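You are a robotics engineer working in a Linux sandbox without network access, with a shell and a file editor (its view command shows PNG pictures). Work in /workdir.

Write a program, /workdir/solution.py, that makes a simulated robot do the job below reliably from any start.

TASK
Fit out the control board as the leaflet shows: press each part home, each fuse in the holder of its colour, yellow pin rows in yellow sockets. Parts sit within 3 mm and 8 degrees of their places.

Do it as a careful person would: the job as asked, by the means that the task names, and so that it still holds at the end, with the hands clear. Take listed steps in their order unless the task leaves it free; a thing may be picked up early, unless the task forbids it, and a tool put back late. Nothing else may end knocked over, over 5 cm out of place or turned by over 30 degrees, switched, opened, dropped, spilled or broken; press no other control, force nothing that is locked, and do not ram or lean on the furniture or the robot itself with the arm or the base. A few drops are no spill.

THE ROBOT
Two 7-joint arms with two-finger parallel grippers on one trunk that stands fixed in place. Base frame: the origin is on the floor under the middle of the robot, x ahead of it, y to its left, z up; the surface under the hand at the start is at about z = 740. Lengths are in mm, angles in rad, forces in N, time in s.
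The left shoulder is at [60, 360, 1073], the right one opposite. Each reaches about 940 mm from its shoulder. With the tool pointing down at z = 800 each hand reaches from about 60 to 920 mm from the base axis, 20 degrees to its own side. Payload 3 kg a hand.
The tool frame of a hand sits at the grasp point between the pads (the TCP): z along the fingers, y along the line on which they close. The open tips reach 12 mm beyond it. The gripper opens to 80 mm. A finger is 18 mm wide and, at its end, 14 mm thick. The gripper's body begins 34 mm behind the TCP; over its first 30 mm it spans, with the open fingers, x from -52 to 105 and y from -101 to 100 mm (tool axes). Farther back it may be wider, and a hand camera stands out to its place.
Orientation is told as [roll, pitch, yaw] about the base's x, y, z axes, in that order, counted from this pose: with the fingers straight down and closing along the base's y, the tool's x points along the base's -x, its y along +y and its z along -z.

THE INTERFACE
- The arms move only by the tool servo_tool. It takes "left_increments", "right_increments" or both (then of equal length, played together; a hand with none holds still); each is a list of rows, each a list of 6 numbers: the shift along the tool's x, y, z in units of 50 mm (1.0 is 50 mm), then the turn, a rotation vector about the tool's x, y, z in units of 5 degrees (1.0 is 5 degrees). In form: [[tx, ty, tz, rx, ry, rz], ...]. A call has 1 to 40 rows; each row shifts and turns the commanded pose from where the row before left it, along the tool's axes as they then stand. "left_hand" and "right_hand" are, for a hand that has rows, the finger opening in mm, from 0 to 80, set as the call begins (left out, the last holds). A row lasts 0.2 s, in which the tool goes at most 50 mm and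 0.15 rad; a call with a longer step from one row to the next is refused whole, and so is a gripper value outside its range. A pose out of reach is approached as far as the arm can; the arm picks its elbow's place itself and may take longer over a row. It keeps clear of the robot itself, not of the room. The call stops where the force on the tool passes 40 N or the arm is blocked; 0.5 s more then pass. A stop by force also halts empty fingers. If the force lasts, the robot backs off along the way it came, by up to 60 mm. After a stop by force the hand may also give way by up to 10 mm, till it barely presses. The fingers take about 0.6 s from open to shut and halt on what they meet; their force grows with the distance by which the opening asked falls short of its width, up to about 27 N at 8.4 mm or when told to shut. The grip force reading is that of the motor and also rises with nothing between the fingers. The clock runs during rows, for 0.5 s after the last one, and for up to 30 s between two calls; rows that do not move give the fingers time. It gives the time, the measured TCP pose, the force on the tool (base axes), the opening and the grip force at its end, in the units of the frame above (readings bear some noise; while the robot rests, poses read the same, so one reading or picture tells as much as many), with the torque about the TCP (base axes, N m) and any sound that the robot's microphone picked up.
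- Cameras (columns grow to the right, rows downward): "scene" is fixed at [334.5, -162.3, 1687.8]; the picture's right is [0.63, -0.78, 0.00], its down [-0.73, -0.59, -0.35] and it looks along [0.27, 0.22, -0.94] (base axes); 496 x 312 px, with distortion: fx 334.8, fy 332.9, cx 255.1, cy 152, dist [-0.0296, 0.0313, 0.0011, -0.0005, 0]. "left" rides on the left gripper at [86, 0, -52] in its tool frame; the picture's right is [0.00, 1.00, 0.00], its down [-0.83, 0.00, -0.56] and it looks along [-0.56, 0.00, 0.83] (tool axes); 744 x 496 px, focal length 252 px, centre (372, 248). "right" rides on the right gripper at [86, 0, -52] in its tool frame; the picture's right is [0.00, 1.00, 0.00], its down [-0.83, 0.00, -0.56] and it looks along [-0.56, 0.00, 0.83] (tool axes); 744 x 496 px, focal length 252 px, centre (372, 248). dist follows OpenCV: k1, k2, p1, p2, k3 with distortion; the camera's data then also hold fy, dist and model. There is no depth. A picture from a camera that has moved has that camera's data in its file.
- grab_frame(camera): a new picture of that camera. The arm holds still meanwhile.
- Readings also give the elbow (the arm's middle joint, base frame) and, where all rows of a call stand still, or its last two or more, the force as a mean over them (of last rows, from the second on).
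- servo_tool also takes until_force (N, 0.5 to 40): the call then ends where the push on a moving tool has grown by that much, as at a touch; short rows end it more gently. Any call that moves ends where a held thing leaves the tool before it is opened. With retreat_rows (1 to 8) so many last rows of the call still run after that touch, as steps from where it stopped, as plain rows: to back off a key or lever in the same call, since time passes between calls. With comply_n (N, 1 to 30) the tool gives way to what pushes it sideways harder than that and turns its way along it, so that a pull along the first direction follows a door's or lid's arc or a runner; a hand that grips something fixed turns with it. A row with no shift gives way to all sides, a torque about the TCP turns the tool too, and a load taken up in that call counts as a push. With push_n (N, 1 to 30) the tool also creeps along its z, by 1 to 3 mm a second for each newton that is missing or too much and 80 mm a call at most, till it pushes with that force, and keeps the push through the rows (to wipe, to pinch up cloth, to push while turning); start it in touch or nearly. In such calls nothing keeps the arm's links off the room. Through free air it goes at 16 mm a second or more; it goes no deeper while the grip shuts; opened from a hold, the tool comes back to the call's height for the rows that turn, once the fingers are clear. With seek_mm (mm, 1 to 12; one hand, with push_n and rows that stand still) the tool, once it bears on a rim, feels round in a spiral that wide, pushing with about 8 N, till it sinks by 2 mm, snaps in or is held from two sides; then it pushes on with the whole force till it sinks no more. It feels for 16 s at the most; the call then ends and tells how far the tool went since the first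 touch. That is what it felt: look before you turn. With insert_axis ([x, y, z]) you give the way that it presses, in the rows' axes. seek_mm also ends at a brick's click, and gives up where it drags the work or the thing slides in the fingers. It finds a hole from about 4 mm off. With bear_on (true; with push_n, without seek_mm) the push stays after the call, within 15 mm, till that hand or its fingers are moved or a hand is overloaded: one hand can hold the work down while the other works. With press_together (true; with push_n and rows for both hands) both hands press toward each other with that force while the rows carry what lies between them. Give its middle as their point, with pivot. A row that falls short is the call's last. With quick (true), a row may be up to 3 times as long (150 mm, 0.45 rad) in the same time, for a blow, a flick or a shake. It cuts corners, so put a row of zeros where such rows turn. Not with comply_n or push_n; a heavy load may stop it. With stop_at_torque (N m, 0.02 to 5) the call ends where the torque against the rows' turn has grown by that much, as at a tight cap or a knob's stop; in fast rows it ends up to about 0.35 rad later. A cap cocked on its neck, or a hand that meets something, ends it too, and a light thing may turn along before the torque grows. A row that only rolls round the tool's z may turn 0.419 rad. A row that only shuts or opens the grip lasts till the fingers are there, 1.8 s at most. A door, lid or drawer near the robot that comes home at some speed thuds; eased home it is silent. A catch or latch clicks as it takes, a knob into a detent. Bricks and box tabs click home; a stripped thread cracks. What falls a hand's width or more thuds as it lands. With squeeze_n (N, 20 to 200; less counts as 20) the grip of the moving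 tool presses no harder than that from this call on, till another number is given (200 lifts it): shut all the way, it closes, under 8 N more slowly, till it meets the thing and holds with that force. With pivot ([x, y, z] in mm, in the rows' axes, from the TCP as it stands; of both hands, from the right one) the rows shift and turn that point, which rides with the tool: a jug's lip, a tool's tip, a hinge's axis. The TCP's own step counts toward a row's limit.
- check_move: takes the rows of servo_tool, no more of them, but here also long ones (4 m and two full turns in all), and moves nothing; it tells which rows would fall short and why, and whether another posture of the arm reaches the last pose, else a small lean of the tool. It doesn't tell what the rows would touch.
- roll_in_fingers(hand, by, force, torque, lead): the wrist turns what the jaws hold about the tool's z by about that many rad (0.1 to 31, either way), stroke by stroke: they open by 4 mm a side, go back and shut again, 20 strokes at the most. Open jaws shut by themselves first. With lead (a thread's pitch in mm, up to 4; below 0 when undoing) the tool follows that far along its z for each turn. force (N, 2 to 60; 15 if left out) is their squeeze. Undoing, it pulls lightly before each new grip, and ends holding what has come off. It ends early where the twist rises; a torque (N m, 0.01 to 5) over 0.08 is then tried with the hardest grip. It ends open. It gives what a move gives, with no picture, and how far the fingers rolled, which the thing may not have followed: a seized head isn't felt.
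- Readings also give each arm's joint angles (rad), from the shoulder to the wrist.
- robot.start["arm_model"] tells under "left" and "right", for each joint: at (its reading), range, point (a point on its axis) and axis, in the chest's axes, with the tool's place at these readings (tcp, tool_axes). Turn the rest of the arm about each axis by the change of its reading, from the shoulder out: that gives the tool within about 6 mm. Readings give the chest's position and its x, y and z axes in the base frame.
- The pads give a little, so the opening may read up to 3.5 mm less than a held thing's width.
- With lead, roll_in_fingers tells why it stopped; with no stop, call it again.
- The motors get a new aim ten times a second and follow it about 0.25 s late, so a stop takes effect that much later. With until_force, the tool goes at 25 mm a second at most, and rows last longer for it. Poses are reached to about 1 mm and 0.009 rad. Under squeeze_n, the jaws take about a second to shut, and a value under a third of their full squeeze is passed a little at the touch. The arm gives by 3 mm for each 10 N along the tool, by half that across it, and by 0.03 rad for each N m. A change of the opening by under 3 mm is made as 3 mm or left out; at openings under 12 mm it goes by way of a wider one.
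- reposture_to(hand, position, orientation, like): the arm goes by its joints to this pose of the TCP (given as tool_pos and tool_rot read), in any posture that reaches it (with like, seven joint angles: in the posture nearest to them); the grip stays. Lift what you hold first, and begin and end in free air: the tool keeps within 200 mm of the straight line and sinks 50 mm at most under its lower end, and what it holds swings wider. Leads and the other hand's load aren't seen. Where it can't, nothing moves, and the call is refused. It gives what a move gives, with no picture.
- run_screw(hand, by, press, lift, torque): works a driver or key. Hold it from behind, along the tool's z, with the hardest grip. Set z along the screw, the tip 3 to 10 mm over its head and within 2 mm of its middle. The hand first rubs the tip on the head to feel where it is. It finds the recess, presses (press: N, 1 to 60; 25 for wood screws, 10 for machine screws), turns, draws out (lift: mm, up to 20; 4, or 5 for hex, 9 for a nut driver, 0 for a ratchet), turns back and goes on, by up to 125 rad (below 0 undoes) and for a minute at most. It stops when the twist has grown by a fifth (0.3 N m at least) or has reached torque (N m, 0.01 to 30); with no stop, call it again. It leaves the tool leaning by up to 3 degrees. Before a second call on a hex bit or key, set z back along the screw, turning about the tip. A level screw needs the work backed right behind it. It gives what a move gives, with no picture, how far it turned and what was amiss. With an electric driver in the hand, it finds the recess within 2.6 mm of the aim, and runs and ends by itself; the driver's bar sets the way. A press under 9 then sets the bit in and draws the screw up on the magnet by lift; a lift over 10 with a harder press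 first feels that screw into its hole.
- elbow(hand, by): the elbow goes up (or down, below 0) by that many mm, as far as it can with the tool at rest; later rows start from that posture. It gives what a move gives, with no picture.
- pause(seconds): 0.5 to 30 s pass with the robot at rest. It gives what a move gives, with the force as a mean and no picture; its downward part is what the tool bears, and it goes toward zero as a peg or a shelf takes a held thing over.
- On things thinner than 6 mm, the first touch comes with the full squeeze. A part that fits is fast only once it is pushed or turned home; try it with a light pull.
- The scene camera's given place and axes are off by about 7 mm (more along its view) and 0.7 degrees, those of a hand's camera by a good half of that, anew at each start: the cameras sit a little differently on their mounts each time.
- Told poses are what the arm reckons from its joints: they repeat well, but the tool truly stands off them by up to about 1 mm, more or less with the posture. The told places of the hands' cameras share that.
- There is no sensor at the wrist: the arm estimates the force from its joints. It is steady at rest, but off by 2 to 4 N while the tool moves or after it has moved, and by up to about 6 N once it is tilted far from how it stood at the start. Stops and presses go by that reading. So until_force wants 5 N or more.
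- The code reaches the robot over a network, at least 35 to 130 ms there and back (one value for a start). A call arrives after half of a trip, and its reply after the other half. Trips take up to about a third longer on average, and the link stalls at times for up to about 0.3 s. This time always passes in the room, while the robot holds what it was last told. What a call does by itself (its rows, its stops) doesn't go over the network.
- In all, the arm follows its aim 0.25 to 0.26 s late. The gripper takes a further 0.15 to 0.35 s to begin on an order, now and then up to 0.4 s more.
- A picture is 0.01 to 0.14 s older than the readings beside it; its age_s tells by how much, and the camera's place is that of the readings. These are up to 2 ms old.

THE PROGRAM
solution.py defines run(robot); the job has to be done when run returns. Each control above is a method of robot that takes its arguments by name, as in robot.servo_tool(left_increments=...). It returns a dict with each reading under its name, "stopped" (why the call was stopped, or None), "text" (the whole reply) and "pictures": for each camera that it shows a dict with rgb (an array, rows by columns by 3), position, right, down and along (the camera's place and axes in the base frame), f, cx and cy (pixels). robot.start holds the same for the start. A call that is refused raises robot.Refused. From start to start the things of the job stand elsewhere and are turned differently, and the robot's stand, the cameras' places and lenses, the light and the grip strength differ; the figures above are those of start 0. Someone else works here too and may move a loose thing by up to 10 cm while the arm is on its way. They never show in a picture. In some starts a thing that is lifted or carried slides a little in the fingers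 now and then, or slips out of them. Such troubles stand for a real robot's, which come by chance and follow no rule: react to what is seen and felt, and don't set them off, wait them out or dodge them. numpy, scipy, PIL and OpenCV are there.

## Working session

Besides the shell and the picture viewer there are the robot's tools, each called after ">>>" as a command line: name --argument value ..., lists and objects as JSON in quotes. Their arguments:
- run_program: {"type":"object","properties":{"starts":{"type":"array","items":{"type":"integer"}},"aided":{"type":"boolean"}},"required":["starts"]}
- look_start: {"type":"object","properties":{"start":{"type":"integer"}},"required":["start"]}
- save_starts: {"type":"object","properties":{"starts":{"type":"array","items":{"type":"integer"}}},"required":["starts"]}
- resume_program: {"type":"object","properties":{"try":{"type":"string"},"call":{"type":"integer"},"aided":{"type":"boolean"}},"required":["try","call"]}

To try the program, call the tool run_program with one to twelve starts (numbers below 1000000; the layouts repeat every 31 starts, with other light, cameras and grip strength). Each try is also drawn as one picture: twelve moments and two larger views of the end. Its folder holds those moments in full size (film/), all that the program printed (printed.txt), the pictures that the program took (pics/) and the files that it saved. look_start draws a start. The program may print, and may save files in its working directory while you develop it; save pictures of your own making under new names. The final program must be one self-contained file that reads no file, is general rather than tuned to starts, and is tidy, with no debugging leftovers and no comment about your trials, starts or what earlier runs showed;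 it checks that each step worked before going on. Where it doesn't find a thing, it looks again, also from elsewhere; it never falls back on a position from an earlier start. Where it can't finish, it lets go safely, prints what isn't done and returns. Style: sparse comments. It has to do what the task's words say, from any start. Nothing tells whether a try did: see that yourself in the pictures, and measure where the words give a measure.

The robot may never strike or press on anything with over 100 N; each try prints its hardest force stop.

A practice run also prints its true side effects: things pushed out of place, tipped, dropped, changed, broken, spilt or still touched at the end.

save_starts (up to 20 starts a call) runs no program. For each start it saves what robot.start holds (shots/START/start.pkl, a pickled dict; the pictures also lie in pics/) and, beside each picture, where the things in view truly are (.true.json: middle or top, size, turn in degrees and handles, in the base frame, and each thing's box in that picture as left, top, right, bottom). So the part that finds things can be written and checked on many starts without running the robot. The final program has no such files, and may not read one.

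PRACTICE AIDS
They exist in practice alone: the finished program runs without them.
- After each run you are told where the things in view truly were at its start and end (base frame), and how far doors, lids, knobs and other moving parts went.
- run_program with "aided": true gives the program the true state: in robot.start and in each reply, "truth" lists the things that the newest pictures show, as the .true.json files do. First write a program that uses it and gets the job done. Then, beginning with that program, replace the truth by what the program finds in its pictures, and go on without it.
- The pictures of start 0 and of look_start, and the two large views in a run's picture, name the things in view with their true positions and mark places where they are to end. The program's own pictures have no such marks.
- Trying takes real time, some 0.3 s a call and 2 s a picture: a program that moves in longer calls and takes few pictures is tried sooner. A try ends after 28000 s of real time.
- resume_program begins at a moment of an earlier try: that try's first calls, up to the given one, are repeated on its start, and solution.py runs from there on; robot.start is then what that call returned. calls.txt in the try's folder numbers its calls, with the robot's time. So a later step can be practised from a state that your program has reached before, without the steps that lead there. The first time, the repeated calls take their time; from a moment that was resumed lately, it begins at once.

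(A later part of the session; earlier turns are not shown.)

```bash
cd /workdir && cat src/70_finder.py src/75_routes.py src/80_handling.py
```

```text
class Finder(Bench):
    """Finds the loose parts and how they lie."""

    def missing(self):
        """The kinds of which not all parts are accounted for."""
        known = [part.kind.name for part in self.loose + list(self.seated.values()) + [h.held for h in self.hands] if part]
        wanted = [name for name, _, _ in SEATS]
        return [kind for name, kind in KINDS.items() if known.count(name) < wanted.count(name)]

    def chart(self, views):
        """Plans of what is not yet explained; notes the leaflet and large things on the way."""
        signs, plan = evidence(views, self.board, self.things())
        foot = find_leaflet(signs["any"]) if self.foot is None else inv(self.board) @ self.foot
        paper = np.zeros(plan.shape[:2], bool)
        if foot is not None:
            self.foot, across = self.board @ foot, apply(inv(foot), plan)
            paper = (across[..., 1] > -8) & (abs(across[..., 0]) < 215 + across[..., 1])
        heaps, spans = find_heaps(signs["any"] * ~paper)
        if self.clutter is None:
            self.clutter = [Boxes.spanning(span).at(self.board) for span in spans]
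        self.set_board(self.board)
        return {hue: layer * ~(paper | heaps) for hue, layer in signs.items()}, plan

    def close_views(self, at):
        """Two near views of a spot, from different sides."""
        views = []
        for hand in sorted(self.hands, key=lambda hand: hand.side * (self.board[1, 3] - at[1])):
            self.clear_away(hand.other, at)
            if hand.width < 70 and not hand.held:
                hand.grip(80)
            views += filter(None, [self.glance(hand, at, 105, yaw, 26) for yaw in (-45, 45)])
            if len(views) > 1:
                break
        return views

    def oddness(self, kind, poses):
        boxes = kind.boxes.at(poses)
        return np.maximum(-boxes.gap(FLOORS.at(self.board)), boxes.gap(self.scenery()))

    def identify(self, kinds, views, at):
        """The part of one of these kinds that some views show at a spot, if any."""
        if not views:
            return None
        things = self.things()
        guesses = [guess for kind in kinds for guess in shortlist(kind, views, things, self.board, at)]
        things += kit_piece(self.board, at)
        part = right_way_round(recognise(guesses, views, things, self.oddness)[0], views, things)[0]
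        return settled(part, self.board) if plain_to_see(part, views[:2], things) else None

    def search(self, views):
        """Looks closely at whatever the views hint at, coloured things first, till all parts are found."""
        tried = []
        for hues, least in ((list(HUES), 0.1), (list(HUES), 0.06), (["any"], 0.25), (["any"], 0.13)):
            if not self.missing():
                break
            signs, plan = self.chart(views)
            self.unknown = [apply(self.board, spot) for spot in peaks(signs["any"], plan, 0.45)]
            spots = [(hue, apply(self.board, thickest(signs[hue], plan, spot, 17)[0]))
                     for hue in hues for spot in peaks(signs[hue], plan, least, 22 if hue == "any" else 13)]
            for hue, at in sorted(spots, key=lambda spot: spot[1][1] * (len(hues) > 1)):
                kinds = [kind for kind in self.missing() if hue in (kind.hue, "any")]
                near = [part.middle for part in self.loose if hue in (part.kind.hue, "any")]
                near += [place for sort, place in tried if sort == hue]
                if kinds and all(norm((at - place)[:2]) > 12 for place in near):
                    tried.append((hue, at))
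                    close = self.close_views(at)
                    views = views + close
                    part = self.identify(kinds, best_views(close, at) + best_views(views[:-len(close) or None], at), at)
                    if part:
                        self.loose.append(part)
                        self.unknown = [place for place in self.unknown if norm((place - part.middle)[:2]) > 22]
        self.unknown = []

    def survey(self):
        self.search([view for hand in self.hands[::-1] for view in self.sweep(hand)])

    def look_for(self, kind, at):
        """Finds a part again: where it should be, then round there, then all over the bench."""
        at = np.r_[at[:2], self.board[2, 3] + floor_under(apply(inv(self.board), at)) + 6]
        views = self.close_views(at)
        part = self.identify([kind], best_views(views, at), at)
        if part:
            self.loose.append(part)
            return
        hand = self.hands[int(at[1] < self.board[1, 3])]
        self.clear_away(hand.other, at)
        self.search(views + [view for view in (self.glance(hand, at, 210, yaw, 12) for yaw in (-40, 40)) if view])
        if kind in self.missing():
            self.survey()


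# ---------------------------------------------------------------- planning a part's way to its seat

HANDOVER, DETOUR = 2.0, 40.0


class Planner(Finder):
    """Chooses grasps, and places for the hands to meet."""

    def within_reach(self, hand, grasps, obstacles):
        if not len(grasps):
            return grasps
        first, number = grasps.bearings()
        return grasps.dearer(self.postures(hand, grasps.pose[first], obstacles)[1][number])

    def at_seat(self, hand, grasps, k, both_ways=False):
        """Those of some grasps, in the part's frame, with which a hand can put the part into a seat."""
        obstacles, found = self.scenery(), grasps[:0]
        for twin in KINDS[SEATS[k][0]].twins:
            seat = self.seat(k) @ twin
            roomy = with_room(grasps.moved(seat), obstacles, both_ways)
            found += self.within_reach(hand, roomy.dearer(6 * (1 + roomy.pose[:, 2, 2])), obstacles).moved(inv(seat))
        return found

    def untried(self, grasps):
        """Grasps in the base frame, made dearer where they are like those tried before."""
        for tool in self.tried:
            near = norm(grasps.pose[:, :3, 3] - tool[:3, 3], axis=1) < 25
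            grasps = grasps.dearer(near * (3 + 8 * (abs(grasps.pose[:, :3, 1] @ tool[:3, 1]) > 0.9)))
        return grasps

    def routes(self, part, k, ends):
        """Ways to pick a part up, as (cost, hand, grasp, whether that does for more than carrying)."""
        obstacles, ways = self.scenery(part), []
        roomy = self.untried(with_room(part.kind.grasps.moved(part.pose), obstacles))
        for hand in self.hands:
            picks = self.within_reach(hand, roomy, obstacles).moved(inv(part.pose))
            if not len(picks):
                continue
            ways.append((picks.cost.min() + DETOUR, hand, picks[picks.cost.argmin()], False))
            direct = self.at_seat(hand, picks, k)
            if len(direct):
                same = abs(picks.pose - direct.pose[direct.cost.argmin()]).max((1, 2)).argmin()
                ways.append((direct.cost.min(), hand, picks[same], True))
            ways += [(cost + HANDOVER, hand, picks[i], True) for cost, i, _ in couples(picks, ends[hand.other], 2)]
        if all(way[0] > DETOUR + 8 for way in ways):
            roomy = self.untried(with_room(rough_grasps(part.kind, part.pose), obstacles))
            for hand in self.hands:
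                picks = self.within_reach(hand, roomy, obstacles).moved(inv(part.pose))
                ways += [(picks.cost[n] + DETOUR + 4, hand, picks[n], False) for n in np.argsort(picks.cost)[:1]]
        return sorted(ways, key=lambda way: way[0])

    def meetings(self, hand, links, costs):
        """Places for both hands, the best first, with the other tool at one of some poses in this tool's frame.

        Each is the pose's number, this tool's pose and the two postures."""
        spots = [(x, y, TABLE + z) for x, y in ((440, 0), (500, 0), (470, 70), (470, -70)) for z in (70, 120, 180, 240)]
        turns = [turn(z=yaw) @ turn(x=tip) @ turn(y=roll)
                 for yaw, tip, roll in product((-35, 0, 35), (-25, 0, 25), range(0, 360, 30))]
        places = np.array([shift(*spot) @ turned for spot in spots for turned in turns])
        tools = np.concatenate([places @ align((0, 0, 1) - link[:3, 2], (0, -hand.side, 0)) for link in links])
        number = np.repeat(np.arange(len(links)), len(places))
        others, scenery = tools @ np.array(links)[number], self.scenery()
        rise = np.maximum(tools[:, 2, 2], others[:, 2, 2])
        cost = np.array(costs)[number] + (tools[:, 2, 3] - TABLE) / 80 + np.maximum(rise, -0.2)
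        hint = cost + np.random.default_rng(0).random(len(cost)) * 3
        keep = np.flatnonzero(rise < 0.3)
        keep = keep[np.argsort(hint[keep])[:900]]
        keep = keep[(PALM.at(tools[keep]) + PALM.at(others[keep])).gap(scenery) > 25][:120]
        if not len(keep):
            return []
        mine, effort = self.postures(hand, tools[keep], scenery)
        its, more = self.postures(hand.other, others[keep], scenery)
        arms = hand.chain.links(mine), hand.other.chain.links(its)
        room = np.minimum((arms[0] + PALM.at(tools[keep])).gap(arms[1]), arms[0].gap(PALM.at(others[keep])))
        total = np.where(room > 20, cost[keep] + effort + more, np.inf)
        return [(number[keep[n]], tools[keep[n]], mine[n], its[n]) for n in np.argsort(total)[:4] if total[n] < np.inf]


# ---------------------------------------------------------------- handling a part

def held_patches(part, views, pose, things, step, lead=None):
    points = apply(pose, part.kind.shape.verts)
    patches = [Patch(view, part.kind.shape, points, 2 + 4 * step, step, 3, things + view.things, strict=0.2, lead=lead)
               for view in views]
    return [patch for patch in patches if not patch.empty]


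def refit_held(hand, view, start, degrees, mm, depth, things=(), steps=(2, 1)):
    """A held part as the hand's own camera shows it; it may have slid so far between the pads, or along the line of sight."""
    part = hand.held
    middle = shift(*part.middle)
    sight = unit(part.middle - hand.mount[:3, 3])
    spring = stiffness((0.7, degrees, 0.7), (mm, 0.3, mm))
    spring[3:, 3:] += np.outer(sight, sight) / depth ** 2
    link = carry(inv(part.pose) @ middle)
    pose = view.tool @ start
    for step in steps:
        patches = held_patches(part, [view], pose, list(things), step)
        pose = fit(patches, pose, (view.tool @ part.pose, link.T @ spring @ link))[0]
    moves = [view.tool[:3, :3] @ way * 1.5 for axis in (np.eye(3)[1], np.cross(sight, (0, 1, 0))) for way in (axis, -axis)]
    here, *aside = (sum(patch.compare(shift(*move) @ pose, False)[0] for patch in patches) for move in [np.zeros(3)] + moves)
    return Part(part.kind, inv(view.tool) @ pose, min(aside) / max(here, 1) - 1)


class Handler(Planner):
    """Picks parts up, measures how they sit in the fingers, passes them on and puts them down."""

    def take(self, hand, part, grasp, target):
        """Notes that the fingers have shut on a part, for which they were aimed at a target."""
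        off = (inv(hand.pose) @ target)[:3, 3] * (1, 0, 1)
        hand.held, hand.span = Part(part.kind, shift(*off) @ inv(grasp.pose), part.gain), hand.width + 1

    def pick(self, hand, part, grasp):
        kind, opening = part.kind, grasp.width + 2 * grasp.play
        self.clear_away(hand.other, part.middle)
        hand.grip(opening)
        self.travel(hand, part.pose @ grasp.pose @ shift(z=-STANDOFF))
        view, things = hand.look(), self.things(part) + kit_piece(self.board, part.middle)
        seen = refine(part, [view], things, held_still(kind, part.pose, (1, 1, 4), (2.5, 2.5, 0.3)), 0)
        trace("hover", seen.middle - part.middle, part.gain, seen.gain, views=[view], things=[(kind.shape, seen.pose)])
        self.loose.remove(part)
        if not plain_to_see(seen, [view], things) or kind.differ(seen.pose, part.pose)[0] > 4:
            raise Lost(kind, part.middle)
        target = seen.pose @ grasp.pose
        deeper = 2.5 * (finger_boxes(grasp.width).at(target).gap(FLOORS.at(self.board)) < 2)
        hand.move(target @ shift(z=6 - STANDOFF))
        there = hand.touch(target @ shift(z=deeper), 2.5 + deeper) < 2.5 + deeper
        trace("down", dg(log(inv(target) @ hand.pose)), deeper, hand.force)
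        if there:
            hand.grip(0)
        trace("grip", hand.width, grasp.width)
        if not there or hand.width < min(grasp.width / 2, 7):
            self.tried.append(target)
            hand.grip(opening)
            hand.move(target @ shift(z=-STANDOFF))
            raise Lost(kind, part.middle)
        self.take(hand, part, grasp, target)
        hand.move(shift(z=45) @ hand.pose)

    def free_spot(self):
        """A clear place on the table before the kit board."""
        spots = apply(self.board, list(product(range(-200, 201, 40), (-180, -215), (TABLE_TOP,))))
        crowd = [sum(max(90 - norm((spot - part.middle)[:2]), 0) for part in self.loose) for spot in spots]
        return spots[np.argmin(np.array(crowd) + norm(spots[:, :2] - (470, 0), axis=1) / 10)]

    def gauge(self, hand, slid=False):
        """Measures a held part against the bare table; tells whether it is plain how it sits."""
        part, spot, poses = hand.held, self.free_spot(), []
        for yaw, tilt in product(range(0, 360, 30), (0, 20, 35)):
            turned = turn(z=yaw) @ DOWN @ turn(y=-tilt)
            sight = apply(turned, part.middle - hand.mount[:3, 3])
            poses.append(shift(*spot + sight * 70 / sight[2]) @ turned @ shift(*-part.middle))
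        self.clear_away(hand.other, spot)
        self.choose(hand, poses)
        view = hand.look()
        seen = refit_held(hand, view, part.pose, 1, 2, 1.5 if slid else 0.6)
        if slid or seen.gain < 0.1 or max(np.divide(part.kind.differ(seen.pose, part.pose), (2, 5))) > 1:
            middle = shift(*part.middle)
            starts = [middle @ shift(x, 0, z) @ turn(y=tilt) @ inv(middle) @ part.pose
                      for x, z in ((0, 0), (2, 3), (-2, -3)) for tilt in (0, -15, 15)]
            tried = [refit_held(hand, view, start, 15, 5, 1.5, steps=(3, 2)) for start in starts]
            best = max(tried, key=lambda guess: guess.gain)
            loose = refit_held(hand, view, best.pose, 15, 5, 1.5, steps=(1,))
            trace("loose", loose.gain, seen.gain)
            seen = loose if loose.gain > 1.2 * seen.gain + 0.02 else seen
        trace("prior", views=[view], things=[(part.kind.shape, view.tool @ part.pose)])
        trace("gauge", hand.name, (seen.pose - part.pose)[:3, 3], dg(log(seen.pose @ inv(part.pose)))[:3], seen.gain,
              views=[view], things=[(part.kind.shape, view.tool @ seen.pose)])
        hand.held = seen
        return seen.gain > 0.03

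    def meet(self, giver, takes, costs):
        """Brings the hands together for one of some grasps; gives that and two views of the part by the taker."""
        taker, links = giver.other, giver.held.pose @ takes.pose
        for n, tool, mine, its in self.meetings(giver, links, costs):
            try:
                idle = taker.body(taker.pose) + taker.chain.links(taker.joints)[0]
                if (giver.body(tool) + giver.chain.links(mine)[0]).gap(idle, 80) < 80:
                    self.park(taker)
                self.travel(giver, tool, mine)
                taker.grip(takes.width[n] + 2 * takes.play[n])
                near = giver.pose @ links[n] @ shift(z=-STANDOFF)
                asides = np.array([near @ shift(0, y, z) for y, z in ((40, -20), (-40, -20), (0, -40))])
                q, found = taker.chain.solve(asides, np.tile(its, (3, 1)))
                best = np.argmax(found * self.room(taker, q, self.surroundings(taker)).clip(0, 22) - taker.chain.strain(q))
                self.travel(taker, asides[best], q[best])
                views = [taker.look()]
                taker.move(near @ shift(z=-12))
                taker.move(near)
                return takes[n], views + [taker.look()]
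            except NoWay as why:
                trace("no meeting", why)
        raise NoWay("the hands find no place to meet")

    def pass_over(self, giver, ends):
        """Hands the part to the other hand, in one of the given grasps."""
        taker, part, giving = giver.other, giver.held, Grasps.of(giver)
        pairs = couples(giving, ends)
        if not pairs:
            raise NoWay("the other hand cannot take the part")
        takes, plays = ends[[j for _, _, j in pairs]], np.array([2.5, 3.5, 5.0])
        holder = (PALM + finger_boxes(giver.width)).at(giving.pose[0])
        takes.play = plays[np.argmax([np.minimum(takes.fingers(play).gap(holder), 0.6 * play) for play in plays], 0)]
        grasp, views = self.meet(giver, takes, [cost for cost, _, _ in pairs])
        tool = giver.pose
        for step in (3, 2, 1):
            pair = [(shape, tool @ lead) for shape, lead in fingers(giver.width)]
            patches = held_patches(part, views, tool @ part.pose, pair, step, part.pose)
            tool = fit(patches, tool, (giver.pose, stiffness(0.7, 1.5)))[0]
        target = tool @ part.pose @ grasp.pose
        trace("spot", dg(log(inv(giver.pose) @ tool)), [round(p.gain(tool), 2) for p in patches], "grasp", grasp.pose[:3, 3],
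              grasp.pose[:3, 2], grasp.width, grasp.play, pairs[0][0], views=views, things=[(part.kind.shape, tool @ part.pose)] + pair)
        if apart(tool, giver.pose)[0] > 4.5:
            raise Trouble("the part is not where the hands should meet")
        taker.move(target @ shift(z=8 - STANDOFF))
        there = taker.touch(target, 2) < 2
        if there:
            taker.grip(0)
        trace("taken", dg(log(inv(target) @ taker.pose)), taker.width, taker.force, giver.force)
        if not there or not -3.5 < taker.width - grasp.width < 1.5:
            taker.grip(grasp.width + 2 * grasp.play)
            taker.move(target @ shift(z=-STANDOFF - 10))
            raise Trouble("the other hand got no hold of the part")
        self.take(taker, part, grasp, target)
        giver.release(2.5)
        giver.move(giver.pose @ shift(z=-STANDOFF - 15))

    def put_down(self, hand):
        """Lays the held part on the free table, and looks how it lies."""
        part, kind, spot = hand.held, hand.held.kind, self.free_spot()
        rests = [kind.lying(turn(z=yaw) @ rest @ twin, spot, spot[2])
                 for rest in kind.rests for twin in kind.twins for yaw in range(0, 360, 30)]
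        tools = np.array(rests) @ inv(part.pose)
        drop = np.maximum(0.3 - finger_boxes(hand.span, hand.span + 8).at(tools).gap(FLOORS.at(self.board)), 0)
        tools[:, 2, 3] += drop
        costs = drop + 5 * (1 + tools[:, 2, 2]) + 0.4 * np.array([apply(rest, kind.weight)[2] - spot[2] for rest in rests])
        costs[(PALM.at(tools).gap(self.scenery()) < 6) | (tools[:, 2, 2] > -0.6)] = np.inf
        self.clear_away(hand.other, spot)
        n = self.choose(hand, shift(z=35) @ tools, costs)
        if n is None:
            raise NoWay("there is no way to put the part down")
        hand.touch(shift(z=-4) @ tools[n], 12)
        trace("laid", (hand.pose - tools[n])[:3, 3], drop[n])
        hand.release(4)
        hand.move(hand.pose @ shift(z=-STANDOFF - 10))
        self.look_for(kind, spot)
```

```bash
cd /workdir && cat src/85_seating.py src/90_job.py dev/rec.py dev/main.py dev/common.py strip.py dev/t_err.py
```

```text
# ---------------------------------------------------------------- seating a part

FILLED = [Shape(prisms + PARTS[name]) for name, prisms, _ in SEATS]
PUSH, CAPTURE = 30.0, 0.7


class Fitter(Handler):
    """Presses parts home and checks them."""

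    def marks(self):
        return [(FILLED[k] if k in self.seated else shape, lead) for k, (shape, lead) in enumerate(MARKS)]

    def sight_board(self, view):
        """The board as this view has it; if it has been pushed, the parts that lie on the kit have gone along."""
        board, _, gain = fit_board(view, self.board, self.marks(), doubt=((0.1, 0.1, 1), (3, 3, 0.7)))
        trace("board", dg(log(inv(self.board) @ board)), round(gain, 2))
        step = log(inv(self.board) @ board) * (0, 0, 1, 1, 1, 0)
        moved = self.board @ exp(step * (0.7 if norm(step[3:]) > 1 else 0.3))
        for part in self.loose:
            if floor_under(apply(inv(self.board), part.middle)) == KIT_TOP:
                part.pose = moved @ inv(self.board) @ part.pose
        self.set_board(moved)
        return board

    def hover(self, hand, k):
        """Holds the part over its seat; gives the seat's pose, or None if the part has slid on the way."""
        part, twins = hand.held, hand.held.kind.twins
        self.park(hand.other)
        tools = np.array([self.seat(k) @ twin @ inv(part.pose) for twin in twins])
        n = self.choose(hand, shift(z=35) @ tools, np.where(PALM.at(tools).gap(self.scenery()) > 4, 0, np.inf))
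        if n is None:
            raise NoWay("the part cannot be brought to its seat")
        view = hand.look()
        seen = refit_held(hand, view, part.pose, 1, 2, 0.1)
        trace("check", (seen.pose - part.pose)[:3, 3], dg(log(seen.pose @ inv(part.pose)))[:3], seen.gain,
              views=[view], things=[(part.kind.shape, view.tool @ seen.pose)])
        view.things.append((part.kind.shape, view.tool @ seen.pose))
        seat = self.sight_board(view) @ MARKS[k][1]
        trace("seat", views=[view], things=[(MARKS[k][0], seat)], at=seat[:3, 3])
        if norm((seen.pose - part.pose)[:3, 3]) < 0.9:
            return seat @ twins[n]

    @staticmethod
    def feel_in(hand, seat):
        """Tries the likeliest aims in turn till the part sinks in. Its place is least certain along the camera's sight."""
        part, random = hand.held, np.random.default_rng(0)
        rim, sight = part.kind.pins + 0.3, unit(-apply(inv(part.pose), hand.mount[:3, 3]))
        errors = random.normal(0, 0.4, (3000, 3)) + random.normal(0, 1.1, (3000, 1)) * sight
        aims, odds, hand.snapped = errors[:400, :2] * -1, np.ones(len(errors)), False

        def where():
            return (inv(seat) @ hand.pose @ part.pose)[:3, 3]

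        def enters(aim):
            return np.exp(-(((aim[..., None, :] + errors[:, :2]) / CAPTURE) ** 4).sum(-1))

        for attempt in range(7):
            aim = aims[np.argmax(enters(aims) @ odds)]
            for height in (7, 3, 5, 3, 5, 3):
                hand.move(seat @ shift(*aim, rim + height) @ inv(part.pose))
                if height == 3 and norm(where()[:2] - aim) < 0.4:
                    break
            above = where()
            hand.touch(seat @ shift(*aim, -1) @ inv(part.pose), rim + 4)
            touched = where()
            for _ in range(3):
                height = where()[2]
                hand.push(PUSH)
                if hand.snapped or where()[2] > height - 0.6:
                    break
            trace("push", aim, above, touched, where(), hand.force, hand.snapped, hand.width)
            if hand.snapped or where()[2] < touched[2] - 0.65 * rim:
                return True
            hand.push(1)
            trace("eased", where(), hand.force)
            hand.move(seat @ shift(*where()[:2], rim + 6) @ inv(part.pose))
            odds *= 1 - 0.95 * enters(above[:2])
            if not attempt:
                odds *= np.exp(-(touched[2] + errors[:, 2] - rim) ** 2) + 0.05
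        return False

    def insert(self, hand, k):
        seat = self.hover(hand, k)
        if seat is None:
            self.gauge(hand, slid=True)
            seat = self.hover(hand, k)
        if seat is None:
            raise Trouble("the part does not stay put in the fingers")
        part = hand.held
        if not self.feel_in(hand, seat):
            hand.move(shift(z=30) @ hand.pose)
            raise Trouble(f"the {part.kind.name} does not go in")
        view = hand.look()
        true = inv(view.tool) @ self.sight_board(view) @ MARKS[k][1]
        trace("home", (inv(true) @ part.pose)[:3, 3], views=[view], things=[(part.kind.shape, view.tool @ true)])
        grasp = Grasps.of(hand).moved(hand.pose @ part.pose)
        plays = np.array([2, 3, 4])
        hand.release(plays[np.argmax([min(grasp.fingers(play).gap(self.scenery())[0] + 1, play) for play in plays])])
        hand.move(hand.pose @ shift(z=-STANDOFF))
        self.seated[k] = part
        view = hand.look()
        seat = self.sight_board(view) @ MARKS[k][1]
        patches = lambda pose, step: held_patches(part, [view], pose, [(MARKS[k][0], seat)] + [t for t in self.things() if norm(t[1][:3, 3] - seat[:3, 3]) > 8], step)
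        pose = seat
        for step in (2, 1):
            pose = fit(patches(pose, step), pose, (seat, stiffness((3, 3, 0.5), (0.2, 0.2, 3))))[0]
        trace("seated", dg(log(inv(seat) @ pose)), patches(pose, 1)[0].gain(pose), views=[view], things=[(part.kind.shape, seat)])


# ---------------------------------------------------------------- the job

ATTEMPTS = 4


class Job(Fitter):
    def fetch(self, k, ends):
        """Picks up the easiest of the parts for a seat; gives the hand and whether the grasp does for more than carrying."""
        kind = KINDS[SEATS[k][0]]
        if not any(part.kind is kind for part in self.loose):
            self.survey()
        ways = [(part, *way) for part in self.loose if part.kind is kind for way in self.routes(part, k, ends)[:1]]
        if not ways:
            raise NoWay(f"there is no {kind.name} to be had")
        part, cost, hand, grasp, sound = min(ways, key=lambda way: way[1])
        trace("route", k, kind.name, cost, hand.name, part.middle.round(), np.degrees(np.arccos(part.pose[2, 2].clip(-1, 1))), sound)
        self.pick(hand, part, grasp)
        return hand, sound

    def deliver(self, hand, k, ends):
        if not self.gauge(hand):
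            raise NoWay("it is not plain how the part is held")
        if len(self.at_seat(hand, Grasps.of(hand), k)):
            self.insert(hand, k)
        else:
            self.pass_over(hand, ends[hand.other])
            self.deliver(hand.other, k, ends)

    def back_off(self):
        for hand in self.hands:
            if hand.body(hand.pose).gap(self.surroundings(hand)) < SWING_ROOM:
                hand.slide(shift(z=15) @ hand.pose @ shift(z=-25))

    def fit_out(self, k):
        kind, lost = KINDS[SEATS[k][0]], None
        for _ in range(ATTEMPTS):
            try:
                self.back_off()
                for hand in self.hands:
                    if hand.held:
                        self.put_down(hand)
                if lost:
                    self.look_for(lost.kind, lost.at)
                lost, ends = None, {hand: self.at_seat(hand, kind.grasps, k, True) for hand in self.hands}
                hand, sound = self.fetch(k, ends)
                if sound:
                    return self.deliver(hand, k, ends)
            except Trouble as why:
                trace("TROUBLE", why)
                lost = why if isinstance(why, Lost) else None


import pickle, time, os, sys
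np.set_printoptions(precision=2, suppress=True, linewidth=170, legacy='1.25')
NAME={'stepper driver':'driver','radio module':'radio','display module':'display','red blade fuse':'red fuse','blue blade fuse':'blue fuse','heater relay':'relay','terminal plug':'plug'}
def dg(v):return np.r_[np.degrees(v[:3]),v[3:6]]


class Recorder:
    def __init__(s, robot):
        s.r = robot; s.start = robot.start; s.Refused = robot.Refused; s.n = 0; s.truth = robot.start.get('truth'); s.last = robot.start

    def __getattr__(s, name):
        if name.startswith('__'): raise AttributeError(name)
        def f(**k):
            s.n += 1
            try: r = getattr(s.r, name)(**k)
            except s.Refused as e:
                s.n -= 1
                with open('log.txt', 'a') as f: f.write(f'-- REFUSED {name} {e}\n')
                raise
            with open('log.txt', 'a') as f:
                short = {a: (np.round(np.sum(v, 0) * (50, 50, 50, 5, 5, 5), 2).tolist(), len(v)) if 'incr' in a else np.round(v, 2).tolist() if isinstance(v, list) else v for a, v in k.items()}
                f.write(f'## {s.n} {name} {short}\n' + r['text'] + '\n')
            if r.get('stopped') and 'until_force' not in k or 'heard' in r['text'] and 'snap' not in r['text']: print(s.n, '!!', name, r.get('stopped'), [l for l in r['text'].splitlines() if 'heard' in l])
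            s.truth = r.get('truth') or s.truth; s.last = r
            return r
        return f


def checkpoint(b, name):
    class P(pickle.Pickler):
        def persistent_id(s, o):
            if isinstance(o, Recorder): return 'R'
            if isinstance(o, Kind): return 'K' + o.name
            if isinstance(o, type) and globals().get(o.__name__) is o and o.__module__ == Kind.__module__: return 'G' + o.__name__
    with open(name + '.pkl', 'wb') as f: P(f, 2).dump([(type(o), o.__dict__) for o in [b]][0] if 0 else b)


def restore(R, path):
    class U(pickle.Unpickler):
        def persistent_load(s, i): return R if i == 'R' else KINDS[i[1:]] if i[0] == 'K' else globals()[i[1:]]
    b = U(open(path, 'rb')).load()
    b.hands[0].readings.update(R.start)
    return b


def picture(views, things, name, at, size=70, sc=4):
    out = []
    for v in views:
        u = v.project(at).astype(int); lo = u - size
        im = np.pad(v.image, ((300, 300), (300, 300), (0, 0)))[lo[1] + 300:lo[1] + 300 + 2 * size, lo[0] + 300:lo[0] + 300 + 2 * size]
        if im.shape[:2] != (2 * size,) * 2: continue
        im = cv2.resize(np.clip(255 * (np.maximum(im, 0) / 255) ** .8, 0, 255).astype('u1')[..., ::-1], None, fx=sc, fy=sc, interpolation=cv2.INTER_CUBIC)
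        for shape, pose in things:
            uv = (v.project(apply(pose, shape.verts)) - lo) * sc - .5; eye = apply(inv(pose), v.pose[:3, 3])
            lab = np.zeros(im.shape[:2], np.uint16)
            for k in shape.order(eye): cv2.fillConvexPoly(lab, uv[shape.faces[k]].round().astype('i4'), int(k) + 1)
            e = np.zeros(lab.shape, bool); e[1:] |= lab[1:] != lab[:-1]; e[:, 1:] |= lab[:, 1:] != lab[:, :-1]
            im[e] = im[e] * .45 + np.array([140, 0, 140])
        out.append(im)
    if out: cv2.imwrite(name + '.png', np.hstack(out))


TRACE = {'n': 0, 'R': None, 'pics': True}


def trace(tag, *a, views=None, things=(), at=None):
    R = TRACE['R']; n = R.n if R else 0; err = []; t = None
    if R and R.truth and views and tag != 'seat':
        shape, pose = things[0]; c = apply(pose, shape.centre) - TRACE.get('off', 0)
        t = min((t for t in R.truth if t['name'] in NAME), key=lambda t: norm(t['centre'] - c), default=None)
        if t and norm(t['centre'] - c) < 15:
            d = t['centre'] - c; s = unit(c - views[-1].pose[:3, 3]); y = views[-1].pose[:3, 0]
            err = ['| true', np.round([d @ s, d @ y, d @ np.cross(s, y)], 1), round(t['tilt'] - np.degrees(np.arccos(pose[2, 2].clip(-1, 1))), 1)]
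    print(n, tag, *[round(float(x), 2) if isinstance(x, (float, np.floating)) else x for x in a], *err, flush=True)
    if views and TRACE['pics']:
        at = apply(things[0][1], things[0][0].centre) if at is None else at
        if tag != 'prior': picture(views, things, f'p{n:04d}_{tag}', at, 60, 3)
        kind = [k for k, v in KINDS.items() if v.shape is things[0][0]]
        with open(f'v{n:04d}_{tag}.pkl', 'wb') as f:
            pickle.dump(dict(views=[dict(im=v.image.astype('f2') if tag not in ('prior', 'seat') else None, pose=v.pose, f=v.focal, blur=v.blur, tool=v.tool, width=v.width) for v in views],
                             poses=[p for _, p in things], kind=kind, truth=t, off=TRACE.get('off'), args=[x for x in a if not isinstance(x, Exception)]), f)


def resume(robot, path, n):
    R = TRACE['R'] = Recorder(robot); R.n = n
    return R, restore(R, path)
def report(R,b,k):
    c=apply(b.seat(k),KINDS[SEATS[k][0]].shape.centre)-TRACE['off']
    print('==',k,SEATS[k][0],k in b.seated,[(np.round(t['centre']-c,1).tolist(),t['yaw'],t['tilt']) for t in R.truth or [] if t['name'] in NAME and norm(t['centre']-c)<12],'ck',R.n,flush=True)
def offset(R,b):
    if not hasattr(b,'off'):
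        b.off=np.zeros(3)
    TRACE['off']=b.off;print('off',b.off)
def go(R,b,stop=12):
    for k in range(stop):
        if k in b.seated:continue
        t0=time.time();b.fit_out(k);report(R,b,k);checkpoint(b,f'ck{R.n}');print('real',round(time.time()-t0))
        if k not in b.seated:break
def run(robot):
    if CK:
        R,b=resume(robot,CK,int(CK.split('ck')[-1][:-4]));offset(R,b)
        if not b.loose and not b.seated:b.survey();checkpoint(b,f'ck{R.n}');print('surveyed',R.n,len(b.loose))
    else:
        R=TRACE['R']=Recorder(robot);b=Job(R);b.prepare();offset(R,b);checkpoint(b,f'ck{R.n}');b.survey();checkpoint(b,f'ck{R.n}');print('surveyed',R.n,len(b.loose))
    go(R,b,STOP)
import pickle,time,sys,glob,os,re
from multiprocessing import Pool
for _f in sorted(glob.glob('/workdir/src/*.py')):exec(compile(open(_f).read(),_f,'exec'))
np.set_printoptions(precision=2,suppress=True,linewidth=170)
def dg(v):return np.r_[np.degrees(v[:3]),v[3:6]]
def show(ps,pose,sc=3):
    out=[]
    for p in ps:
        if p.empty:continue
        p.compare(pose)
        if p.area<3:continue
        im=p.image;m=p.miss.reshape(im.shape)
        out.append(cv2.resize(np.clip(np.vstack([im,im-m,128+2*m]),0,255).astype('u1')[...,::-1],None,fx=sc,fy=sc,interpolation=cv2.INTER_CUBIC))
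    return hcat(out)
def hcat(out):
    h=max(o.shape[0] for o in out)
    return np.hstack([np.pad(o,((0,h-len(o)),(0,2),(0,0))) for o in out])
def vcat(out):
    h=max(o.shape[1] for o in out)
    return np.vstack([np.pad(o,((0,2),(0,h-o.shape[1]),(0,0))) for o in out])
NAME={'stepper driver':'driver','radio module':'radio','display module':'display','red blade fuse':'red fuse','blue blade fuse':'blue fuse','heater relay':'relay','terminal plug':'plug'}
MODELS='/workdir/src/15_models.py'
def literals(text,a,b):
    i,j=text.index(a),text.index(b)
    return [m for m in re.finditer(r'(?<![\w.])\d+\.\d+',text) if i<=m.start()<j and m.group() not in('2.54','6.35','8.89','16.51')]
def tune(a,b,cost,refit,rounds=5,h=.3,skip=()):
    """tunes the float literals of the models file between the texts a and b"""
    global _one
    text=open(MODELS).read();ms=[m for k,m in enumerate(literals(text,a,b)) if k not in skip];x=np.array([float(m.group()) for m in ms]);x0=x.copy()
    def made(x):
        t=text
        for m,v in list(zip(ms,x))[::-1]:t=t[:m.start()]+(repr(round(float(v),2)) if v>=0 else '(%r)'%round(float(v),2))+t[m.end():]
        return t
    def _one(k):
        c=[]
        for e in(-h,h):
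            y=x.copy();y[k]+=e;exec(made(y),globals());c.append(cost())
        cur=c[0]+c[1]-2*c0
        return np.clip((c[0]-c[1])/2/cur*h,-.6,.6) if cur>0 else .4*np.sign(c[0]-c[1])*(abs(c[0]-c[1])>1e-3*c0)
    for it in range(rounds):
        exec(made(x),globals());refit();c0=cost();print(round(c0),end=' ',flush=True)
        with Pool(2) as pool:x=x+.7*np.array(pool.map(_one,range(len(x))))
    exec(made(x),globals());refit();open(MODELS,'w').write(made(x));print(round(cost()),[(a,round(float(b),2)) for a,b in zip(x0.tolist(),x) if abs(a-b)>.08])
exec(open('/workdir/dev/rec.py').read())
import json
def ck(run,name):
    class R:start={}
    return restore(R,f'/workdir/runs/{run}/{name}.pkl')
def shot(run,n,b,width):
    f=glob.glob(f'/workdir/runs/{run}/pics/{n:03d}_*.png')[0];d=json.load(open(f[:-3]+'json'));h=b.hands['right' in f]
    d['rgb']=cv2.imread(f)[...,::-1];h.readings[h.name+'_gripper_width']=width
    return h.look(d)
import sys,glob,cv2,numpy as np
run=glob.glob(f'/workdir/runs/{sys.argv[1]}*')[0];lo,hi=(int(x) for x in sys.argv[2:4]) if len(sys.argv)>3 else (0,9999);tags=sys.argv[4].split(',') if len(sys.argv)>4 else None
ims=[]
for f in sorted(glob.glob(run+'/p[0-9]*.png')):
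    n=f.split('/')[-1]
    if lo<=int(n[1:5])<=hi and (not tags or n[6:-4] in tags):
        im=cv2.imread(f);cv2.putText(im,n[1:-4],(4,16),0,.55,(0,255,255),1);ims.append(im)
rows=[[]]
for im in ims:
    if sum(i.shape[1] for i in rows[-1])+im.shape[1]>1450:rows.append([])
    rows[-1].append(im)
rows=[np.hstack([np.pad(i,((0,max(len(j) for j in r)-len(i)),(0,0),(0,0))) for i in r]) for r in rows];w=max(r.shape[1] for r in rows)
cv2.imwrite('/workdir/v/a.png',np.vstack([np.pad(r,((0,2),(0,w-r.shape[1]),(0,0))) for r in rows]))
import sys;exec(open('/workdir/dev/common.py').read())
run=glob.glob(f'/workdir/runs/{sys.argv[1]}*')[0]
for f in sorted(glob.glob(run+'/v0*.pkl')):
    d=pickle.load(open(f,'rb'));n,tag=f.split('/v')[-1][:-4].split('_')
    if tag not in sys.argv[2].split(',') or not d['truth'] or int(n)>int(sys.argv[3]):continue
    v=d['views'][-1];c=apply(d['poses'][0],KINDS[d['kind'][0]].shape.centre)-d['off']
    print(n,tag,d['kind'][0],'true-model in tool',(d['truth']['centre']-c)@v['tool'][:3,:3],'model in tool',apply(inv(v['tool']),c+d['off']),'tool z',v['tool'][:3,2],'tilt',d['truth']['tilt'],round(np.degrees(np.arccos(d['poses'][0][2,2].clip(-1,1))),1))
```

```bash
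cd /workdir && cut -c1-230 runs/030_start2/printed.txt | head -150; ls runs/030_start2 | head -100; cat lst.py; python3 lst.py 2
```

```text
off [0. 0. 0.]
surveyed 215 12
215 route 0 driver 13.02 left [677. 329. 748.] 105.15 True
221 hover [ 0.2  -0.53 -0.08] 0.68 0.76 | true [ 0.9 -0.4  0.2] -0.7
223 down [ 0.07  0.07  0.09 -0.36  0.11  1.97] 2.5 [-2.6  1.5  4.9]
224 grip 19.9 20.32
228 prior | true [ 0.4  0.7 -0.2] -1.1
228 gauge left [-0.58  0.05  0.48] [ 0.74  2.65 -0.28] 1.4 | true [-0.4  0.7  0.2] -3.8
237 spot [-0.44 -0.49  0.5  -0.34  0.15 -0.68] [0.34, 0.21] grasp [ 0.   -0.54 22.58] [ 0.    0.26 -0.97] 9.17 5.0 6.55 | true [0.6 0.3 0.4] -2.9
240 taken [-0.13 -0.03  0.17 -0.01  0.39  0.73] 8.4 [ 0.5  0.7 -1.5] [-1.7 -0.9 -1. ]
247 loose 1.24 0.97
247 prior | true [ 1.   0.6 -0.1] 0.3
247 gauge right [-2.48  0.32  2.94] [-0.58  5.02  0.23] 1.24 | true [-3.   0.3  0.5] 5.3
250 check [0.09 0.08 0.15] [-0.2  -0.78  0.12] 0.6 | true [-2.9 -0.5  0.7] 4.3
250 board [-0.05  0.09 -0.32  0.09  0.32 -0.56] 0.16
250 seat
256 push [-0.01 -0.02] [0.22 0.21 8.99] [-0.03  0.09  4.08] [-0.01 -2.23 -3.25] [ 1.5  0.  25.7] True 8.4
258 board [-0.08  0.26 -0.38 -0.03  0.43 -0.27] 0.05
258 home [-0.01 -2.61 -3.7 ] | true [ 0.3 -0.5 -0. ] -0.3
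262 board [ 0.04  0.21 -0.17 -0.19 -0.04 -0.43] 0.07
262 seated [ 2.48 -1.01  0.35  0.09  0.1  -0.56] 0.61 | true [-0.  -0.3 -0.2] -0.2
== 0 driver True [([0.3, 0.3, -0.3], -89.0, 0)] ck 262
real 69
263 route 1 driver 13.9 left [761. 136. 762.] 105.15 True
269 hover [-0.25  0.71 -0.22] 0.5 0.51 | true [0.6 0.3 0.1] 0.1
271 down [-0.17 -0.12  0.04  0.3  -0.9   1.92] 2.5 [0.  1.8 2.2]
272 grip 19.9 20.32
277 prior | true [ 0.7  0.1 -0.1] 0.3
277 gauge left [-0.86  0.    0.66] [-0.14 -0.95 -0.65] 0.58 | true [-0.4  0.  -0.1] 1.2
286 spot [ 0.15  0.01  0.3   2.03 -0.42  0.03] [0.29, 0.19] grasp [ 4.   -0.   23.12] [ 0.  0. -1.] 14.13 5.0 6.24 | true [-1.5  0.8  0.4] 1.6
289 taken [-0.18 -0.09 -0.37 -0.52 -0.23 -0.14] 13.2 [ 2.1  0.9 -0.2] [-4.1 -0.2  0.3]
297 prior | true [-1.1  0.1  1.1] 0.9
297 gauge right [-1.01  0.08  0.4 ] [-0.09  1.48  0.21] 0.48 | true [-2.3 -0.   0.7] -0.4
301 check [ 0.22 -0.11  0.15] [0.3  1.7  0.22] 0.41 | true [-2.9 -0.2  0.4] -1.8
301 board [ 0.2  -0.15 -0.11 -0.13  0.25  0.1 ] 0.05
301 seat
307 push [-0.04  0.01] [ 0.05 -0.37  8.86] [ 0.57 -0.05 -1.36] [ 0.11  0.26 -5.27] [ 5.4  2.4 29.3] False 13.2
309 board [ 0.5  -0.15 -0.04  0.08 -0.04  0.11] -0.13
309 home [-0.04  0.5  -5.45] | true [-1.9 -0.3 -1.9] -0.5
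313 board [ 0.17 -0.21  0.03  0.45 -0.25  0.04] -0.14
313 seated [-0.58  0.7   0.14 -0.05  0.24 -1.67] 0.53 | true [-1.6 -0.5 -1.6] -0.3
== 1 driver True [([0.2, -2.6, -0.3], -90.0, 0)] ck 313
real 70
314 route 2 driver 15.94 left [745. 179. 762.] 105.15 True
320 hover [-0.21 -0.1  -0.15] 0.47 0.03 | true [-0.9 -0.2 -1.6] -1.8
322 down [-0.35 -0.1  -0.19  0.23 -0.06  1.3 ] 2.5 [-0.2  1.6  3.6]
323 grip 19.9 20.32
328 prior | true [-1.   0.4 -0.4] -2.1
328 gauge left [-0.22 -0.19  0.8 ] [ 1.09 -1.65 -1.41] 1.08 | true [-1.6  0.5  0. ] -0.5
337 spot [-0.48  0.17 -0.38  2.1   0.32 -0.9 ] [0.22, 0.12] grasp [-0.    0.   24.12] [ 0.  0. -1.] 9.17 2.5 9.85 | true [-0.5  0.9  0.2] -0.6
340 taken [-0.12  0.11  0.01  0.47  0.45  0.67] 7.9 [ 0.6  1.9 -0.6] [-3.9 -1.7  1.2]
346 prior | true [ 0.4 -0.3 -0. ] -0.2
346 gauge right [-0.87 -0.08  1.27] [0.16 1.37 0.12] 1.55 | true [-1.2 -0.3  0.4] -1.5
350 check [ 0.24 -0.    0.21] [ 0.03  0.99 -0.05] 1.08 | true [-2.3 -0.3  0.6] 0.2
350 board [ 0.01  0.19 -0.06 -0.06 -0.32 -0.36] 0.13
350 seat
356 push [-0.04 -0.07] [ 0.17 -0.38  7.82] [-0.02  0.22  4.71] [ 0.15 -1.19 -1.8 ] [ 3.8  2.8 23.5] True 7.9
358 board [ 0.01  0.25  0.02  0.44 -0.31 -0.35] 0.0
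358 home [-0.34 -1.15 -1.82] | true [-0.5  0.1 -0.3] -0.3
362 board [-0.03  0.05  0.18 -0.55 -0.24 -0.42] 0.04
362 seated [-0.38 -0.99  0.09 -0.07 -0.    0.35] 0.38 | true [-1.2  0.1  0.4] -0.1
== 2 driver True [([0.4, 0.4, 0.7], -89.0, 0)] ck 362
real 63
363 route 3 driver 18.13 left [649. 220. 762.] 105.15 True
368 hover [-0.72  0.51 -0.05] 0.51 0.46 | true [ 0.3  0.2 -0.5] -0.1
370 down [-0.02 -0.24  0.32  0.09 -0.01 -0.39] 0.0 [-1.   1.2  1.5]
371 grip 19.7 20.32
375 prior | true [ 0.4 -0.4 -0.1] 0.0
375 gauge left [-0.32 -0.01  0.8 ] [-0.33 -0.31 -0.15] 1.22 | true [-0.3 -0.4  0.4] 0.3
384 spot [-0.34  0.18 -0.19  0.67  0.12 -0.48] [0.39, 0.3] grasp [ 0.    0.   23.12] [ 0.  0. -1.] 9.17 5.0 6.2 | true [ 0.2  0.1 -0. ] -0.1
387 taken [ 0.07  0.14  0.36 -0.13  0.01 -0.22] 7.9 [ 2.  -1.7 -0.9] [-5.4  0.   0.4]
393 prior | true [ 0.4 -0.3 -0. ] 0.9
393 gauge right [-0.84 -0.04  1.33] [0.13 1.61 0.34] 1.56 | true [-1.2 -0.3  0.4] -0.6
397 check [0.16 0.05 0.16] [-0.1   0.48  0.05] 0.99 | true [-2.8 -0.4  0.7] 2.7
397 board [ 0.04  0.04  0.17 -0.5  -0.05 -0.2 ] 0.07
397 seat
401 push [-0.04 -0.07] [-0.2   0.06  8.78] [0.1  0.15 4.58] [ 0.17 -1.38 -2.14] [ 5.1  3.4 24.8] True 7.9
403 board [ 0.    0.05  0.1  -0.11 -0.22 -0.25] 0.0
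403 home [-0.09 -1.15 -2.05] | true [-0.4 -0.  -0.3] -0.1
407 board [ 0.08  0.    0.1  -0.12 -0.35 -0.28] -0.01
407 seated [ 1.2  -0.76  0.46  0.21 -0.02  0.01] 0.39 | true [-0.5  0.   0.9] -0.1
== 3 driver True [([-0.5, 0.1, 0.7], -89.0, 0)] ck 407
real 58
408 route 4 radio 10.72 right [752.  42. 761.] 0.0 True
412 hover [ 0.17  0.75 -0.13] 0.41 0.33 | true [-0.2  1.6  0.3] -0.3
414 down [ 0.3  -0.12  0.03  0.12  0.06 -0.3 ] 0.0 [ 1.6  1.2 -0.4]
415 grip 25.0 25.32
420 prior | true [-0.1 -0.3 -0.2] -0.1
420 gauge right [-0.51  0.01  0.81] [-0.7   1.61  0.08] 0.61 | true [-1.  -0.3  0.2] 1.5
423 check [ 0.23 -0.36  0.2 ] [0.66 0.99 0.11] 0.02 | true [-0.7 -0.1  1.1] 0.7
423 board [ 0.01 -0.15  0.17  0.07 -0.12 -0.48] 0.07
423 seat
429 push [0.02 0.04] [ 0.28 -0.22  9.39] [-0.1  -0.26  5.78] [-0.21 -2.06 -4.  ] [ 6.   2.5 28.6] False 24.2
431 board [ 0.14 -0.07 -0.03  0.12 -0.12 -0.44] -0.23
431 home [-0.37 -1.96 -4.03] | true [-3.   1.3  3.1] 18.8
435 board [ 0.15 -0.14  0.05  0.09 -0.24 -0.27] -0.05
435 seated [15.54  0.62  0.55  0.04 -0.81  3.36] 0.55 | true [-2.5  2.3  2. ] 17.8
== 4 radio True [([-2.5, 0.1, 3.0], -90.0, 18)] ck 435
real 40
calls.txt
ck215.pkl
ck262.pkl
ck313.pkl
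ck362.pkl
ck407.pkl
ck435.pkl
film
film.png
log.txt
p0221_hover.png
p0228_gauge.png
p0237_spot.png
p0247_gauge.png
p0250_check.png
p0250_seat.png
p0258_home.png
p0262_seated.png
p0269_hover.png
p0277_gauge.png
p0286_spot.png
p0297_gauge.png
p0301_check.png
p0301_seat.png
p0309_home.png
p0313_seated.png
p0320_hover.png
p0328_gauge.png
p0337_spot.png
p0346_gauge.png
p0350_check.png
p0350_seat.png
p0358_home.png
p0362_seated.png
p0368_hover.png
p0375_gauge.png
p0384_spot.png
p0393_gauge.png
p0397_check.png
p0397_seat.png
p0403_home.png
p0407_seated.png
p0412_hover.png
p0420_gauge.png
p0423_check.png
p0423_seat.png
p0431_home.png
p0435_seated.png
pics
printed.txt
solution.py
v0221_hover.pkl
v0228_gauge.pkl
v0228_prior.pkl
v0237_spot.pkl
v0247_gauge.pkl
v0247_prior.pkl
v0250_check.pkl
v0250_seat.pkl
v0258_home.pkl
v0262_seated.pkl
v0269_hover.pkl
v0277_gauge.pkl
v0277_prior.pkl
v0286_spot.pkl
v0297_gauge.pkl
v0297_prior.pkl
v0301_check.pkl
v0301_seat.pkl
v0309_home.pkl
v0313_seated.pkl
v0320_hover.pkl
v0328_gauge.pkl
v0328_prior.pkl
v0337_spot.pkl
v0346_gauge.pkl
v0346_prior.pkl
v0350_check.pkl
v0350_seat.pkl
v0358_home.pkl
v0362_seated.pkl
v0368_hover.pkl
v0375_gauge.pkl
v0375_prior.pkl
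v0384_spot.pkl
v0393_gauge.pkl
v0393_prior.pkl
v0397_check.pkl
v0397_seat.pkl
v0403_home.pkl
v0407_seated.pkl
v0412_hover.pkl
v0420_gauge.pkl
v0420_prior.pkl
v0423_check.pkl
v0423_seat.pkl
v0431_home.pkl
v0435_seated.pkl
import json,sys
for s in sys.argv[1:]:
    seen={}
    for c in ['scene','left','right']:
        for t in json.load(open(f'shots/{s}/pics/000_{c}.true.json'))['things']:
            seen[(t['name'],tuple(t['centre']))]=t
    print('--',s)
    for k in sorted(seen):
        t=seen[k]; print('  ',t['name'],t['centre'],t.get('size'),t.get('yaw'),t.get('tilt'),t.get('foot_top_z'),{a:b for a,b in t.items() if a not in('name','centre','size','yaw','tilt','foot_top_z','box','corners','own_corners')} or '')
-- 2
   blue blade fuse [653.0, -194.0, 756.0] [19.0, 5.0, 19.0] 152.0 87 [753.0, 759.0] 
   control board [655.0, 10.0, 765.0] [176.0, 126.0, 23.0] -90.0 0 [754.0, 777.0] 
   control kit board [655.0, 10.0, 753.0] [540.0, 220.0, 26.0] -90.0 0 [740.0, 766.0] 
   display module [763.0, 251.0, 754.0] [37.0, 26.0, 14.0] 8.0 25 [739.0, 769.0] 
   heater relay [725.0, -274.0, 748.0] [23.0, 15.0, 33.0] -66.0 90 [740.0, 755.0] 
   radio module [754.0, 43.0, 761.0] [21.0, 26.0, 14.0] 103.0 0 [754.0, 768.0] 
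   red blade fuse [791.0, 89.0, 742.0] [19.0, 5.0, 19.0] 74.0 87 [739.0, 745.0] 
   stepper driver [648.0, 220.0, 761.0] [15.0, 20.0, 22.0] 157.0 105 [751.0, 771.0] 
   stepper driver [678.0, 329.0, 747.0] [15.0, 20.0, 22.0] -97.0 105 [737.0, 757.0] 
   stepper driver [744.0, 181.0, 761.0] [15.0, 20.0, 22.0] -77.0 105 [751.0, 771.0] 
   stepper driver [760.0, 137.0, 761.0] [15.0, 20.0, 22.0] 153.0 105 [751.0, 771.0] 
   teal t-shirt [642.0, -483.0, 784.0] None None None None {'top_z': 884.0, 'lies_open': 0.12, 'neck': [675.0, -373.0, 745.0]}
   terminal plug [673.0, -305.0, 746.0] [15.0, 12.0, 22.0] -37.0 90 [740.0, 752.0] 
   terminal plug [694.0, -269.0, 752.0] [15.0, 12.0, 22.0] -17.0 142 [740.0, 765.0] 
   terminal plug [748.0, -231.0, 760.0] [15.0, 12.0, 22.0] 66.0 90 [754.0, 766.0] 
```

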